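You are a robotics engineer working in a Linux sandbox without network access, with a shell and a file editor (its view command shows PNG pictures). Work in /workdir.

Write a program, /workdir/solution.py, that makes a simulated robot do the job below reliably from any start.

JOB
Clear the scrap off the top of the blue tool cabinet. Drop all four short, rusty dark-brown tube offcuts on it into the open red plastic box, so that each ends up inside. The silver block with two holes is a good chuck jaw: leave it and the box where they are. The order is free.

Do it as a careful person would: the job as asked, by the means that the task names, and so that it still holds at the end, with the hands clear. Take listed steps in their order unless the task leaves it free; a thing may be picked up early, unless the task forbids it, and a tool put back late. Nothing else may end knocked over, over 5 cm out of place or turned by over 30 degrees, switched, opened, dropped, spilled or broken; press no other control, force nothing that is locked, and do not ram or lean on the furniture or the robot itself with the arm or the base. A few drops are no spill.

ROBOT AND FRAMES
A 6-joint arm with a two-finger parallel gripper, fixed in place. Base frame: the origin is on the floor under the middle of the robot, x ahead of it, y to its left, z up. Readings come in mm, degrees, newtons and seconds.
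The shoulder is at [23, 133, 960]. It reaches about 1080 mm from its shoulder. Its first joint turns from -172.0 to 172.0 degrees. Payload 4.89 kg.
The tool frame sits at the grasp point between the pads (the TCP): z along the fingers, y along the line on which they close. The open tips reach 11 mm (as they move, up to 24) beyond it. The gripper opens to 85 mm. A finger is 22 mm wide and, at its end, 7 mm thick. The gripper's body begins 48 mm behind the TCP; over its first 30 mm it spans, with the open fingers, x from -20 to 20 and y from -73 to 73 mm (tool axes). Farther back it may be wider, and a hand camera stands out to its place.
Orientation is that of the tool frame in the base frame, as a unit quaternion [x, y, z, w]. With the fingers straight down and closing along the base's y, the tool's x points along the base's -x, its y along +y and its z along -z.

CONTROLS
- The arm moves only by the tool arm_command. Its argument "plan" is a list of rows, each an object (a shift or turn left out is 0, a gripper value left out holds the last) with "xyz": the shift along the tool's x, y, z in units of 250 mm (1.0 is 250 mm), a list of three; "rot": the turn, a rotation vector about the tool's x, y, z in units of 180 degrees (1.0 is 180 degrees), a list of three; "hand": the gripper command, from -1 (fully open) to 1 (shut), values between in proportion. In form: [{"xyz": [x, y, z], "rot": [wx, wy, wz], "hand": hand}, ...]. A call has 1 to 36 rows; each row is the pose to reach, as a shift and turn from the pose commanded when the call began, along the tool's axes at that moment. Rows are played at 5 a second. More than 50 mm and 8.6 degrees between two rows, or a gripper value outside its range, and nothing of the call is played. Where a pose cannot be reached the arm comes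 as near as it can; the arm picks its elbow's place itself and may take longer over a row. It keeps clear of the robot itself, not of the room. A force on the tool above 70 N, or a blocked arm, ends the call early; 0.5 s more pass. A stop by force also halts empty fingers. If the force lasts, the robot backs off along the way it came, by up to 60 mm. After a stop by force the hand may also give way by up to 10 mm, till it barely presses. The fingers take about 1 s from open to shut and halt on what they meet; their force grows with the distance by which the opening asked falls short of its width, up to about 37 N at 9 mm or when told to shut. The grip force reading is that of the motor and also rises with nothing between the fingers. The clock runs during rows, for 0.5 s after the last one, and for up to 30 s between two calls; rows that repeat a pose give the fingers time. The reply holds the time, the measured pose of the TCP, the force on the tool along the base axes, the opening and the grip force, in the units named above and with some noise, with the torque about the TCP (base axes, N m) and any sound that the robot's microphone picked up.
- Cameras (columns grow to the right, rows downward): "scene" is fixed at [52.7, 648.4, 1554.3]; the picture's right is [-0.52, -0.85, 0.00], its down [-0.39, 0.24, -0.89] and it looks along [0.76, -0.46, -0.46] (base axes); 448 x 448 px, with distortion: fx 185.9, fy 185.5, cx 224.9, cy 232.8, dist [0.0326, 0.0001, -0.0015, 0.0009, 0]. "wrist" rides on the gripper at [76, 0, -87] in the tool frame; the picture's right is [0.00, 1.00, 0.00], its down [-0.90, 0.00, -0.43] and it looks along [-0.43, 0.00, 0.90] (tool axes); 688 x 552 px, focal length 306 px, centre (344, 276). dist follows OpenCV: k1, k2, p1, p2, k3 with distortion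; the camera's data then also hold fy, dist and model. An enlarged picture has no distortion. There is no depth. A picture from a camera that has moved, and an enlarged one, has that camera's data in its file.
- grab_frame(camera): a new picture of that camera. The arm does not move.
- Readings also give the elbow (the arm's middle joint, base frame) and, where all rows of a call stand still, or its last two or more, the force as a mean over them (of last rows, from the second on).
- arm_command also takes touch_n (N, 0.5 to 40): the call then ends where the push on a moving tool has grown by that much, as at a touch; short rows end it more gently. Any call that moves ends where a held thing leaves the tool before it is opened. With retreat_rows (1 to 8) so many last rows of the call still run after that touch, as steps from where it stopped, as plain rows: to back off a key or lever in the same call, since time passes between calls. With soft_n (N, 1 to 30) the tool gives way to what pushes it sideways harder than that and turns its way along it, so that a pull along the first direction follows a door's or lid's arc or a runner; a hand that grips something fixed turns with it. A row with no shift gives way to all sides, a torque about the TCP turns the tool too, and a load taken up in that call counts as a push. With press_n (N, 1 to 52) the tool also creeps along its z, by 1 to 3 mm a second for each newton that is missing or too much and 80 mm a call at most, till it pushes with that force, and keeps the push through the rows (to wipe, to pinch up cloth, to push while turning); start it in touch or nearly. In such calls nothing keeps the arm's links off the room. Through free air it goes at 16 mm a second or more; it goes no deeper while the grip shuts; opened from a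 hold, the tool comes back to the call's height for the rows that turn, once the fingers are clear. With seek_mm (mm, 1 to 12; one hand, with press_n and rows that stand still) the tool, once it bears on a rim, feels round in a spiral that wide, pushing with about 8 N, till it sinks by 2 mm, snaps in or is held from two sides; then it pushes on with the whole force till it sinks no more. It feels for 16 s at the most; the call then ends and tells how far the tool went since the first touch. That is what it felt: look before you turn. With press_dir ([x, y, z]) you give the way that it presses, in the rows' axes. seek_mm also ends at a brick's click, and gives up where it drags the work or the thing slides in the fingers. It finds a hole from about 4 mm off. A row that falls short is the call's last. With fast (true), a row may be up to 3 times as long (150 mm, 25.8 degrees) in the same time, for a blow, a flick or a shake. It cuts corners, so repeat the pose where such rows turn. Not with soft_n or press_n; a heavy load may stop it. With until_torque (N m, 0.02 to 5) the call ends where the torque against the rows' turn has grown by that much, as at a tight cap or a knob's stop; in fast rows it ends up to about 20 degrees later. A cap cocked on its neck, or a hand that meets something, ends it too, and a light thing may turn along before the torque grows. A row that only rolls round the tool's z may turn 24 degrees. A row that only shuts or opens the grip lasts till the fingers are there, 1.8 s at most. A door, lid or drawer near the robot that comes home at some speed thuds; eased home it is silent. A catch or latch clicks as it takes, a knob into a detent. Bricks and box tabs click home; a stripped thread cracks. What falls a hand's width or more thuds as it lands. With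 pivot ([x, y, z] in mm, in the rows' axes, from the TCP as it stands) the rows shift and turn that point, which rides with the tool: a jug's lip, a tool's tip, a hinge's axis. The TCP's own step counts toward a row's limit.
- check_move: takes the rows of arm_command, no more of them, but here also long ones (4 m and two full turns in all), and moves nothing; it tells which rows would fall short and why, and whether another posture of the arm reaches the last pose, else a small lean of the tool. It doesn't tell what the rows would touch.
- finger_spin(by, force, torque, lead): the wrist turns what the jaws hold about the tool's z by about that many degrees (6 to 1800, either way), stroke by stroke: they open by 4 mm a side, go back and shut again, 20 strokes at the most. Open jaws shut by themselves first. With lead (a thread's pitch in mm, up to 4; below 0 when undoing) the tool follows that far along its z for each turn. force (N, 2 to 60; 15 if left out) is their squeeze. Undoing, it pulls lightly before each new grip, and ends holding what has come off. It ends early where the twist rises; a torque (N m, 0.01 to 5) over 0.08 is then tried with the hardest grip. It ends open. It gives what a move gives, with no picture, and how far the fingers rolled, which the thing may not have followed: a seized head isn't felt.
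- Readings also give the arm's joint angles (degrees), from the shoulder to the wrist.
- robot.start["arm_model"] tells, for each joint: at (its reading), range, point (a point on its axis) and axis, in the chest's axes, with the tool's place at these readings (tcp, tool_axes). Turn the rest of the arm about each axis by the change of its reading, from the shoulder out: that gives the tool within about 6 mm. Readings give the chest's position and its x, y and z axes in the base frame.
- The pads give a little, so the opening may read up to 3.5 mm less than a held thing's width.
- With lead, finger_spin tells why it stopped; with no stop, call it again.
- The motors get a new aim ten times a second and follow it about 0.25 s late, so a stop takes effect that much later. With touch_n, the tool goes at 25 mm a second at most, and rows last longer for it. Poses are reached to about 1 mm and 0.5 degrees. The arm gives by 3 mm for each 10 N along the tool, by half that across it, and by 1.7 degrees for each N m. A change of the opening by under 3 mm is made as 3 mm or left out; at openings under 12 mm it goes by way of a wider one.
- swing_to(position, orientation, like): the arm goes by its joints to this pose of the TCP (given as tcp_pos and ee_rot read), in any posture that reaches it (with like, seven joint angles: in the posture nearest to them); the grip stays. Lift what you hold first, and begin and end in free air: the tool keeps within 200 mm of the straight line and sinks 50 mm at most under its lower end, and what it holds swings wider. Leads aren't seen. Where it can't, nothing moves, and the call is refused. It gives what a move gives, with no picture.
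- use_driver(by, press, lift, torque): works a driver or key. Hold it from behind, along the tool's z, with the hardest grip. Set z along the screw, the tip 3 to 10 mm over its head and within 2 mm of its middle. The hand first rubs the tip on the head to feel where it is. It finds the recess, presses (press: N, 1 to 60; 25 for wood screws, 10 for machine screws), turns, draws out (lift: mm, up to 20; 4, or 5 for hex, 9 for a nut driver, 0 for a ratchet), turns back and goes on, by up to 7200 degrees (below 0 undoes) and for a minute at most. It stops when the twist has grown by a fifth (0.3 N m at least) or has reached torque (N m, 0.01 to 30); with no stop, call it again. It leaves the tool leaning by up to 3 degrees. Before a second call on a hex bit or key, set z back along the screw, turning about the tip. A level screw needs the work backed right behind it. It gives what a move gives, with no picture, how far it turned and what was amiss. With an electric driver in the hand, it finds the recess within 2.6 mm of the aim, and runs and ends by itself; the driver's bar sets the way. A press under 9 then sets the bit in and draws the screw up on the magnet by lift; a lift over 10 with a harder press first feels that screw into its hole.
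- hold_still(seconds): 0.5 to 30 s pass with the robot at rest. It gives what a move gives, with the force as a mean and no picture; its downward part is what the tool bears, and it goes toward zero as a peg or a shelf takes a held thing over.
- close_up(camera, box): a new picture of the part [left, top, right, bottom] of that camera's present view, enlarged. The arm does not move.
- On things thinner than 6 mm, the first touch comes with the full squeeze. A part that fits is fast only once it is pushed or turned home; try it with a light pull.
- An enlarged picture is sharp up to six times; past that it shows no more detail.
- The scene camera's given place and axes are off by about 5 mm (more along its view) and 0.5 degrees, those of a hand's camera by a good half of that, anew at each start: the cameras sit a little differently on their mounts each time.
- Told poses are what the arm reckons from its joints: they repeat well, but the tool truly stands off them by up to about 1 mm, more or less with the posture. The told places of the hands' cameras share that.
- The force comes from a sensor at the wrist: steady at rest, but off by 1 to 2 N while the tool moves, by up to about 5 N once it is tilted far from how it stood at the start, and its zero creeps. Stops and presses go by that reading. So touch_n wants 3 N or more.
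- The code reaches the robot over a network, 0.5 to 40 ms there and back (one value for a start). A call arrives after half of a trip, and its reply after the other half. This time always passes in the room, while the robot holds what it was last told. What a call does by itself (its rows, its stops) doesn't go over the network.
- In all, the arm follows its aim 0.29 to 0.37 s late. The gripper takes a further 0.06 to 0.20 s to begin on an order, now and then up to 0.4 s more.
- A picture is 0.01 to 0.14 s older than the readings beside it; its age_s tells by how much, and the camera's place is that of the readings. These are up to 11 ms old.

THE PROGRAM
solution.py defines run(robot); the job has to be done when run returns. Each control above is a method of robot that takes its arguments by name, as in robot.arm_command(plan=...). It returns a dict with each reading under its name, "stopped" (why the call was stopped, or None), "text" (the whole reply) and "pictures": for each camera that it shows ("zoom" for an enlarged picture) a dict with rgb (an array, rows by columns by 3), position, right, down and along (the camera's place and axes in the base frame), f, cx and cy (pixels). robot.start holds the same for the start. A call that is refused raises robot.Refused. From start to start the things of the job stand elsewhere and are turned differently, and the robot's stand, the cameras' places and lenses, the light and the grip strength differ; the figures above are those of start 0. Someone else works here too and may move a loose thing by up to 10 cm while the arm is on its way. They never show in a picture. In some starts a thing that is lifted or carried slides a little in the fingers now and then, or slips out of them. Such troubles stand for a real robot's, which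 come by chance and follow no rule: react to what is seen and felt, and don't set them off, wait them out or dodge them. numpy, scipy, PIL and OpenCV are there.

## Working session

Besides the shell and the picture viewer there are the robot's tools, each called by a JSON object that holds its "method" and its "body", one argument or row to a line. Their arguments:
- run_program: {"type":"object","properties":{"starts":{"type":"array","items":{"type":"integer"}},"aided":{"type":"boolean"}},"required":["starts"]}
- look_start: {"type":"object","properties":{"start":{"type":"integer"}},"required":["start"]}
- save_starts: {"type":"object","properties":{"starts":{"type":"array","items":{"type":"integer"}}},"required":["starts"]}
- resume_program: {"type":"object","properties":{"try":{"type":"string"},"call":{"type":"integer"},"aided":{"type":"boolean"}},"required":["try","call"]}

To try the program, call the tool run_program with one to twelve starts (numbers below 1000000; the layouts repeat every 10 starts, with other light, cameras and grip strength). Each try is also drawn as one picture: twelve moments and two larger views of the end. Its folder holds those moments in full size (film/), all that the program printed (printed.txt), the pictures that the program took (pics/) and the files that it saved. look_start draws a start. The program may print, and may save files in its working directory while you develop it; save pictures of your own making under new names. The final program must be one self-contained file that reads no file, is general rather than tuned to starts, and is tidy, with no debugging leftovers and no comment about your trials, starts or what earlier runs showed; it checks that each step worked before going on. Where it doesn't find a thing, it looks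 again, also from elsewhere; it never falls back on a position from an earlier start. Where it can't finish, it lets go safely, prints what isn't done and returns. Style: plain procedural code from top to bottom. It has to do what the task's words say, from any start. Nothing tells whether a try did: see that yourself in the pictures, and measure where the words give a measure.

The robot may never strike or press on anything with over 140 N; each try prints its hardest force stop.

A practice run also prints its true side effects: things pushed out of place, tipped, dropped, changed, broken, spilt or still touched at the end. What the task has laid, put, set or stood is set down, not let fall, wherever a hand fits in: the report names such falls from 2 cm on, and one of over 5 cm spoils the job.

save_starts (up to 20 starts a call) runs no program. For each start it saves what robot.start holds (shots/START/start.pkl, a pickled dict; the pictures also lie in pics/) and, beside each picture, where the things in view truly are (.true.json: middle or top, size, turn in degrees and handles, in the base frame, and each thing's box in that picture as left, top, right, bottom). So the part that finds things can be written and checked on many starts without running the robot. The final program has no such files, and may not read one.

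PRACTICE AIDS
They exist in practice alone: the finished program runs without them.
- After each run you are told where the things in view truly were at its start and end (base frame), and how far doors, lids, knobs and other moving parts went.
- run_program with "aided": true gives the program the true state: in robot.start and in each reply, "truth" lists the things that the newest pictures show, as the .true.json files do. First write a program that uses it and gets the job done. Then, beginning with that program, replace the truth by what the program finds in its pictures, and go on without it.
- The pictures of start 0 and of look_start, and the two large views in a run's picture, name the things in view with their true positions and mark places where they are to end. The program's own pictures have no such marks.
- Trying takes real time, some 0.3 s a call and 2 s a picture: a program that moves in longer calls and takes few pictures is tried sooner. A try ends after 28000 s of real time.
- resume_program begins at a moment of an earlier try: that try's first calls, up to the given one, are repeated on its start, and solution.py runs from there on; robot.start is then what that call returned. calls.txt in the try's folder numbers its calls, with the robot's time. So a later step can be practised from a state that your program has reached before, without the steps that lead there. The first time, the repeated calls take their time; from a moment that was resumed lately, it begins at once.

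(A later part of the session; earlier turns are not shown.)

View /workdir/pics/sv0.png

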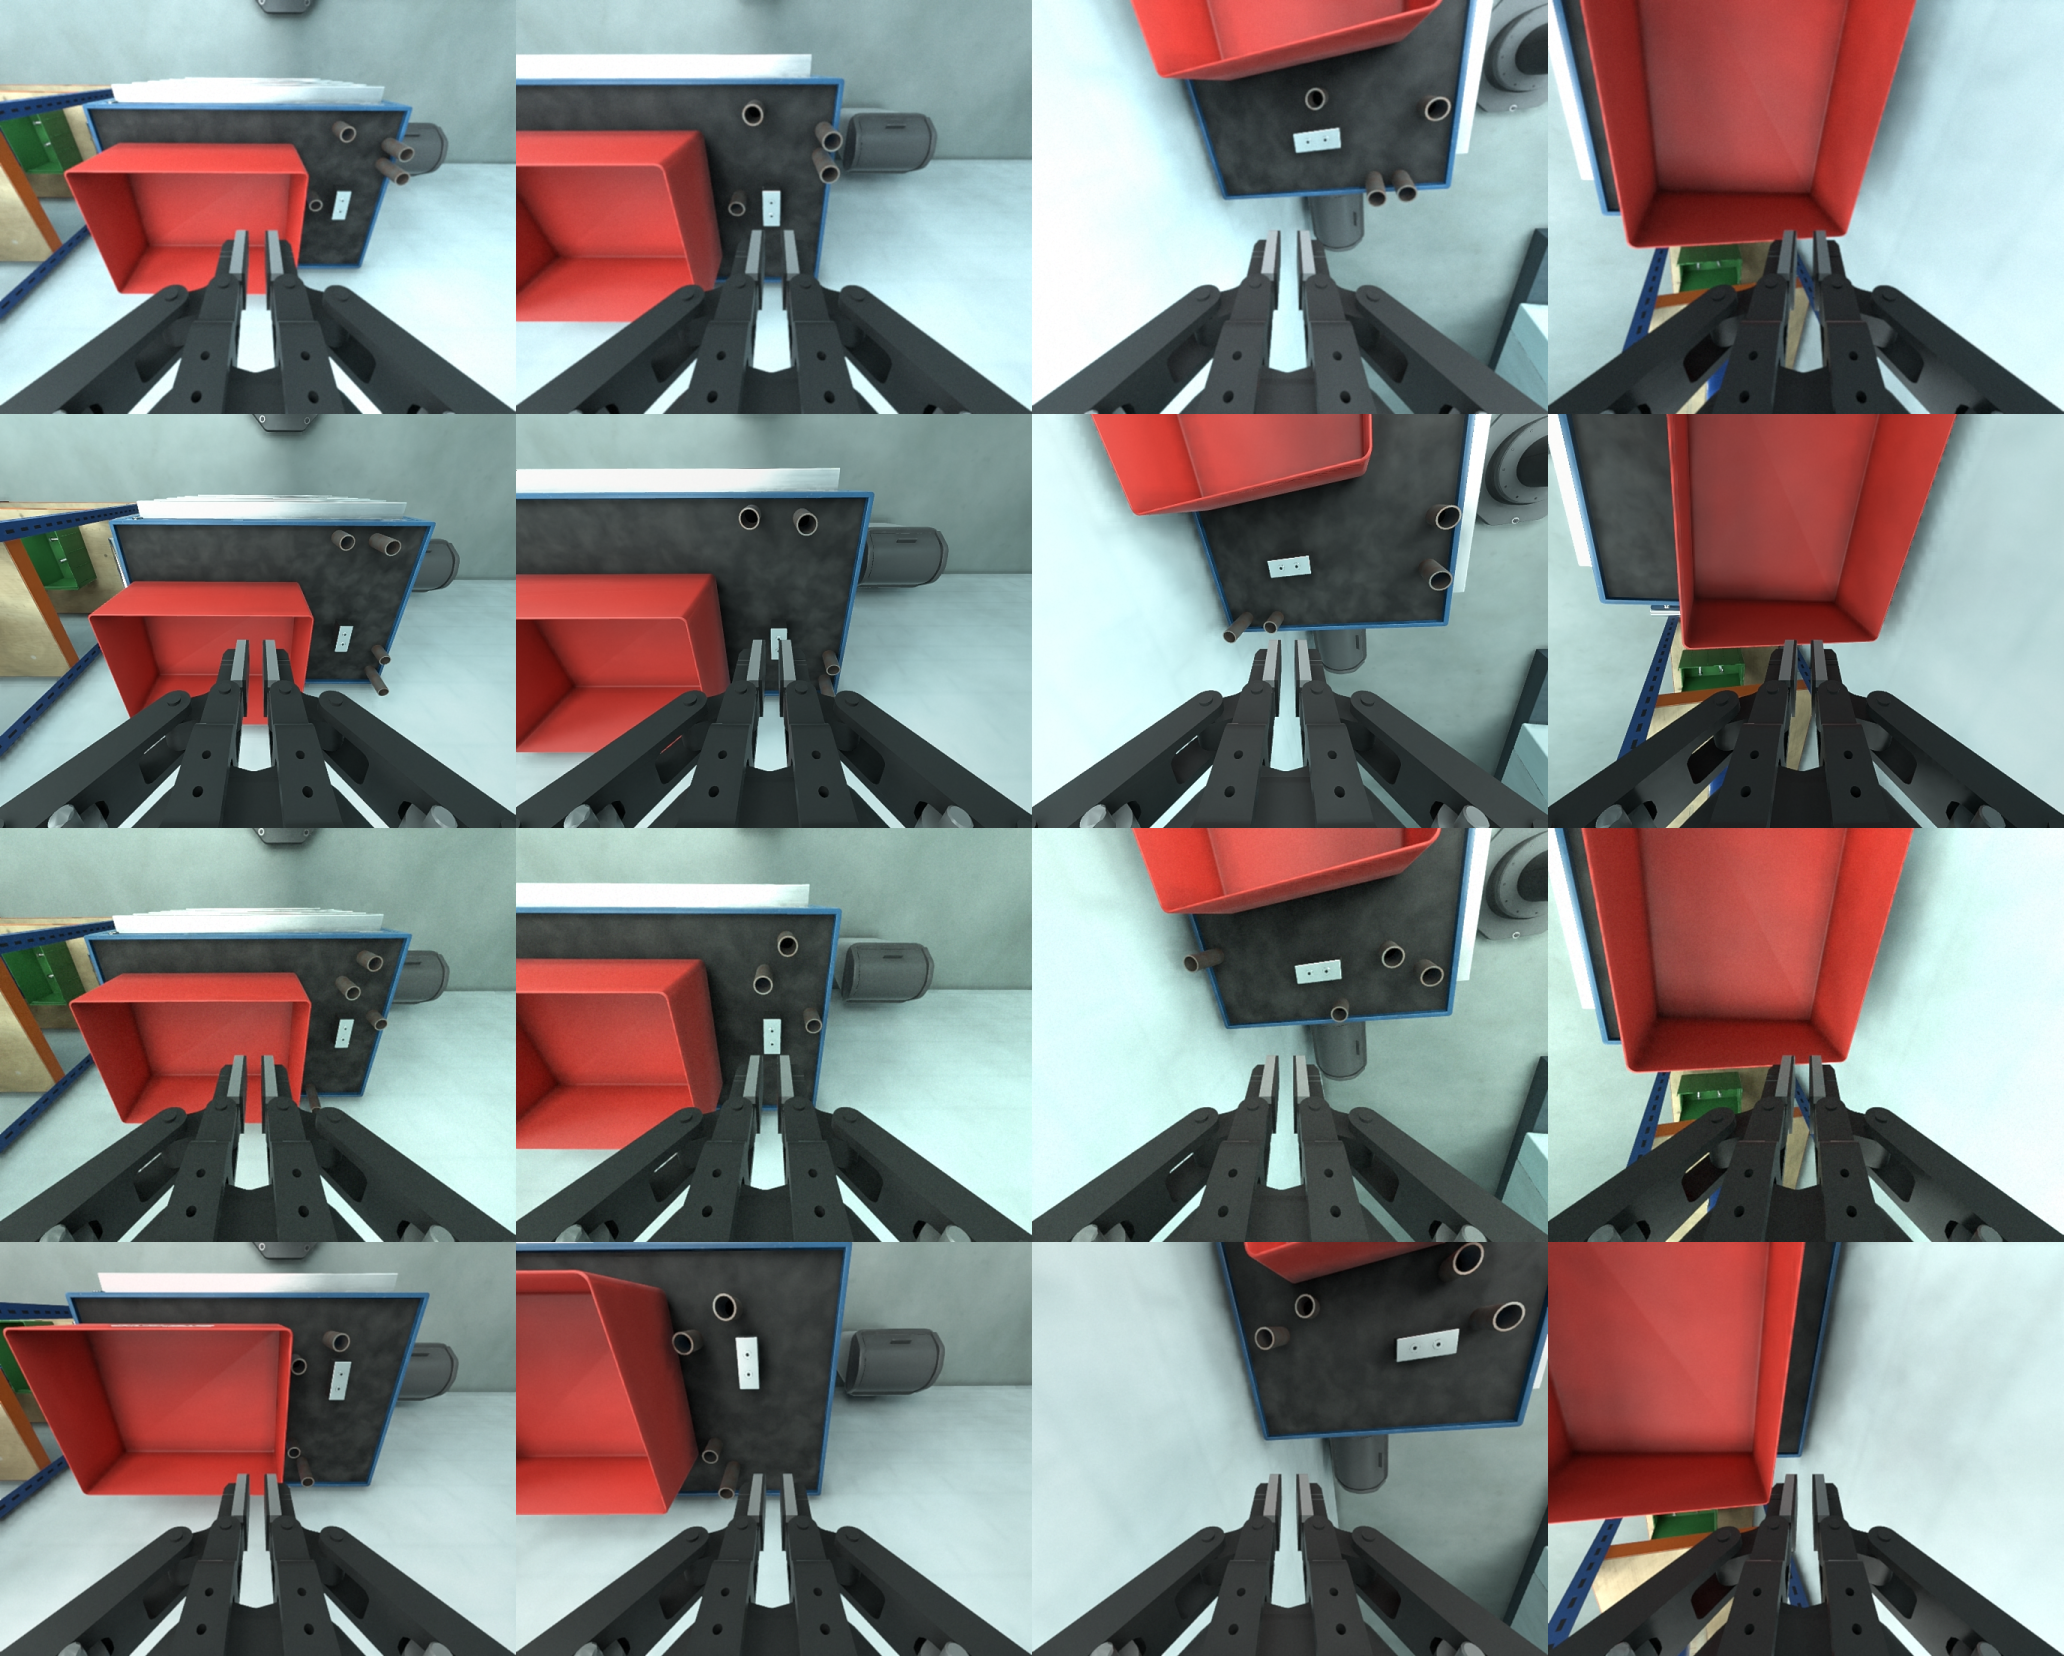

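View /workdir/pics/sv1.png

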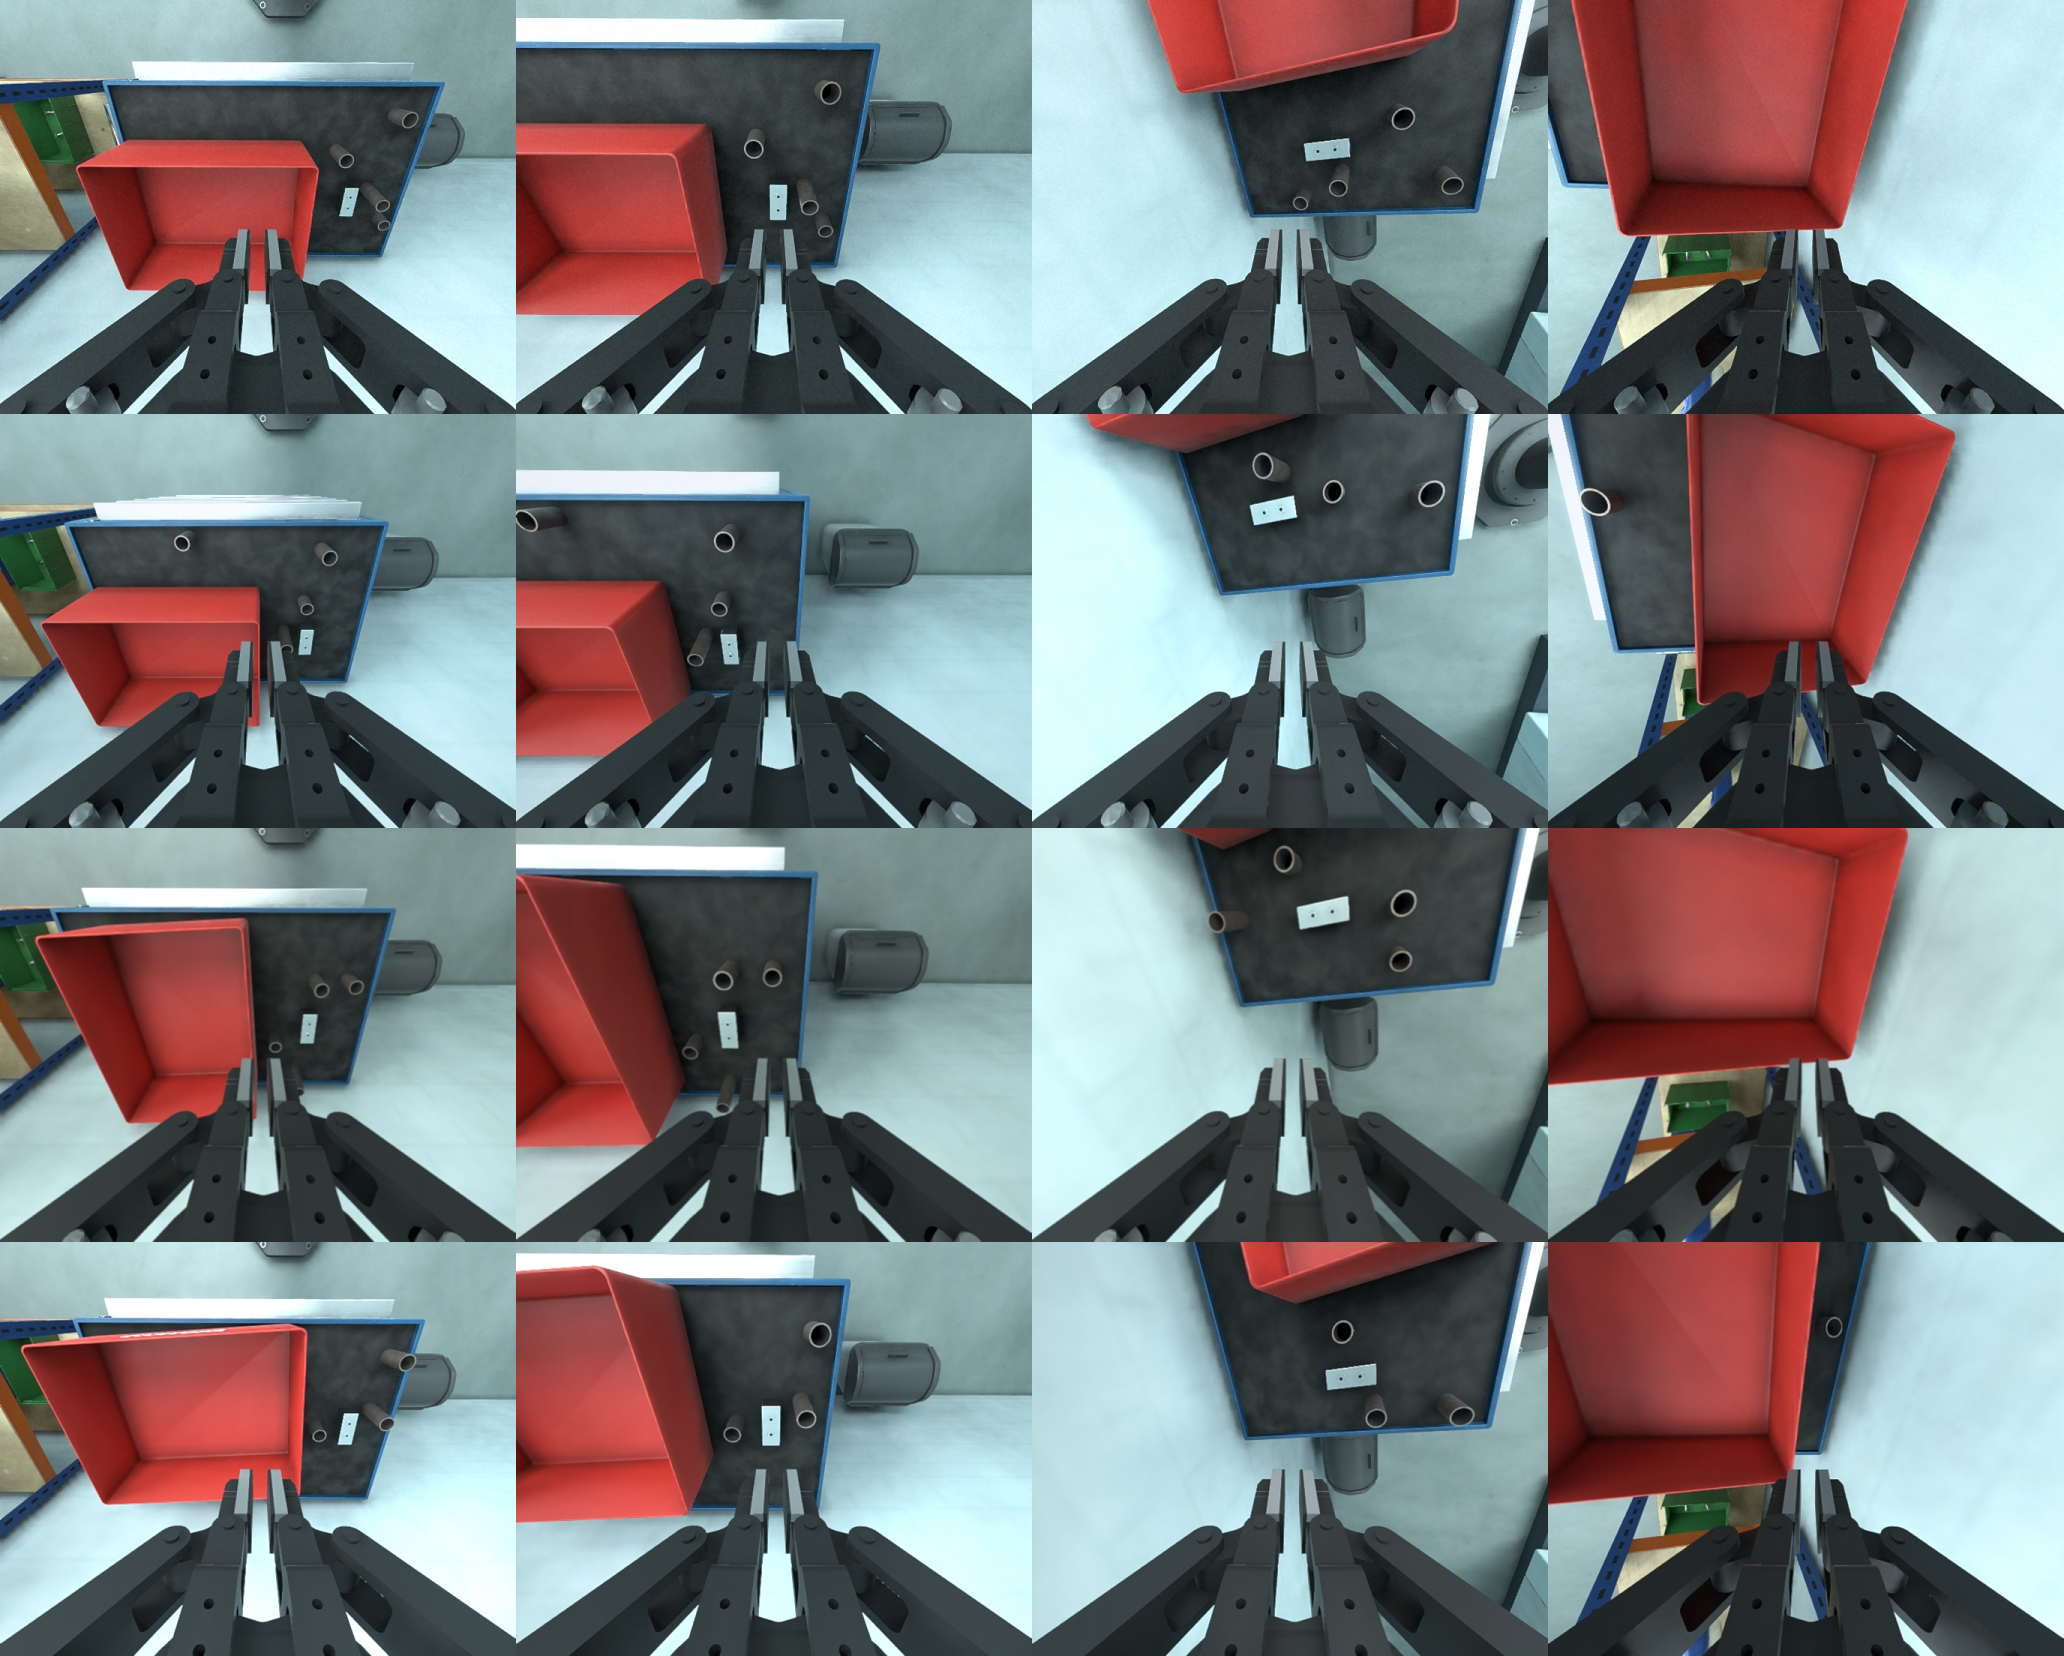

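```bash
mkdir -p /workdir/dev; cd /workdir/dev; cat > p1.py <<'EOF'
import itertools

import cv2
import numpy as np
from scipy.optimize import least_squares
from scipy.spatial.transform import Rotation

TUBE_RADIUS = 15.0
UP = np.array([0.0, 0.0, 1.0])

def unit(v):
    return np.asarray(v, float) / np.linalg.norm(v)

def turn_z(degrees):
    return Rotation.from_euler("z", degrees, degrees=True).as_matrix()

def fingertip(opening):
    return 24.0 - 57.0 + np.sqrt(57.0 ** 2 - (opening / 2 - 6) ** 2)

def finger_blocks(opening):
    y, tip = opening / 2, fingertip(opening)
    finger = [(-11, 11, y, y + 7, tip - 38, tip),
              (-8, 8, y + 7, y + 14, tip - 38, tip - 6),
              (-15, 15, y, y + 20, tip - 46, tip - 38),
              (-18, 18, y - 4, y + 33, tip - 62, tip - 45),
              (-20, 20, 6, max(y + 33, 63), -64, tip - 62),
              (-20, 20, 6, max(y + 30, 69), -95, -64)]
    mirrored = [(x0, x1, -y1, -y0, z0, z1) for x0, x1, y0, y1, z0, z1 in finger]
    return finger + mirrored + [(-20, 20, -42, 42, -103, -48)]

def block_corners(block):
    return np.array(list(itertools.product(block[0:2], block[2:4], block[4:6])), float)

def project(view, points):
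    local = (np.asarray(points, float) - view["position"]) @ view["axes"]
    return view["centre"] + view["f"] * local[..., :2] / np.maximum(local[..., 2:], 1.0)

def rays(view, pixels):
    flat = (np.asarray(pixels, float) - view["centre"]) / view["f"]
    return flat @ view["axes"][:, :2].T + view["axes"][:, 2]

def on_level(view, pixels, z):
    d = rays(view, pixels)
    return view["position"] + d * (z - view["position"][2]) / d[..., 2:]

def paint_hull(mask, view, points, value):
    hull = cv2.convexHull(np.clip(project(view, points), -1e4, 1e4).round().astype(np.int32))
    cv2.fillConvexPoly(mask, hull, value)

def grow(mask, pixels):
    kernel = cv2.getStructuringElement(cv2.MORPH_ELLIPSE, (2 * pixels + 1,) * 2)
    return cv2.dilate(mask.astype(np.uint8), kernel) > 0

def remount(view, mount):
    position, axes = view["told"]
    return dict(view, position=position + axes @ mount[:3],
                axes=axes @ Rotation.from_rotvec(mount[3:], degrees=True).as_matrix())

def make_view(picture, reading, mount):
    axes = np.column_stack([picture["right"], picture["down"], picture["along"]])
    view = {"rgb": picture["rgb"].astype(np.float32), "f": picture["f"],
            "centre": np.array([picture["cx"], picture["cy"]]) - 0.5,
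            "told": (np.array(picture["position"], float), axes)}
    view = remount(view, mount)
    tcp, tool = np.array(reading["tcp_pos"]), Rotation.from_quat(reading["ee_rot"]).as_matrix()
    hand = np.zeros(view["rgb"].shape[:2], np.uint8)
    for block in finger_blocks(reading["grip_width"]):
        paint_hull(hand, view, tcp + block_corners(block) @ tool.T, 1)
    free = ~grow(hand, 9)
    free[:2] = free[-2:] = False
    free[:, :2] = free[:, -2:] = False
    view["free"] = free
    return view

def red_mask(view):
    r, g, b = cv2.split(cv2.GaussianBlur(view["rgb"], (0, 0), 0.8))
    return (r > 1.7 * g) & (r > 1.7 * b) & (r > 45) & (g < 1.25 * b + 12) & view["free"]

def blue_mask(view):
    r, g, b = cv2.split(cv2.GaussianBlur(view["rgb"], (0, 0), 0.8))
    return (b > 1.5 * r + 10) & (b > 1.12 * g) & (b > 60) & view["free"]

def mat_mask(view):
    smooth = cv2.GaussianBlur(view["rgb"], (0, 0), 0.8)
    return (smooth.max(2) < 95) & ~red_mask(view) & ~blue_mask(view) & view["free"]
EOF
cat > data.py <<'EOF'
import pickle, json, numpy as np
def truth(s):
    seen={}
    for k in (s%10,s%10+10):
      for c in ['scene','wrist']:
        for t in json.load(open(f'/workdir/shots/{k}/pics/000_{c}.true.json'))['things']:
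            seen[tuple(t['centre'])]=t
    tubes=[np.array(t['centre'][:2]+[t['foot_top_z'][1]]) for t in seen.values() if 'offcut' in t['name']]
    box=[t for t in seen.values() if 'box' in t['name']][0]
    return tubes,box
EOF
cat > t1.py <<'EOF'
from p1 import *
import pickle
rows=[]
for s in (1,4,8,9):
    o=pickle.load(open(f'../runs/004_start{s}/out.pkl','rb'))
    st=pickle.load(open(f'../shots/{s}/start.pkl','rb'))
    row=[]
    for r,c in o[:3]+[(st,st['pictures']['wrist'])]:
        v=make_view(c,r,np.zeros(6))
        im=v['rgb'].copy()
        im[~v['free']]=im[~v['free']]*0.6+[80,80,0]
        im[red_mask(v)]=[255,0,255]; im[blue_mask(v)]=[0,255,255]; im[mat_mask(v)]=im[mat_mask(v)]*[1,2,1]
        row.append(cv2.resize(im.astype(np.uint8),(516,414),interpolation=cv2.INTER_AREA))
    rows.append(np.hstack(row))
cv2.imwrite('../pics/t1.png',np.vstack(rows)[:,:,::-1])
EOF
python3 t1.py
```

```text
(no output)
```

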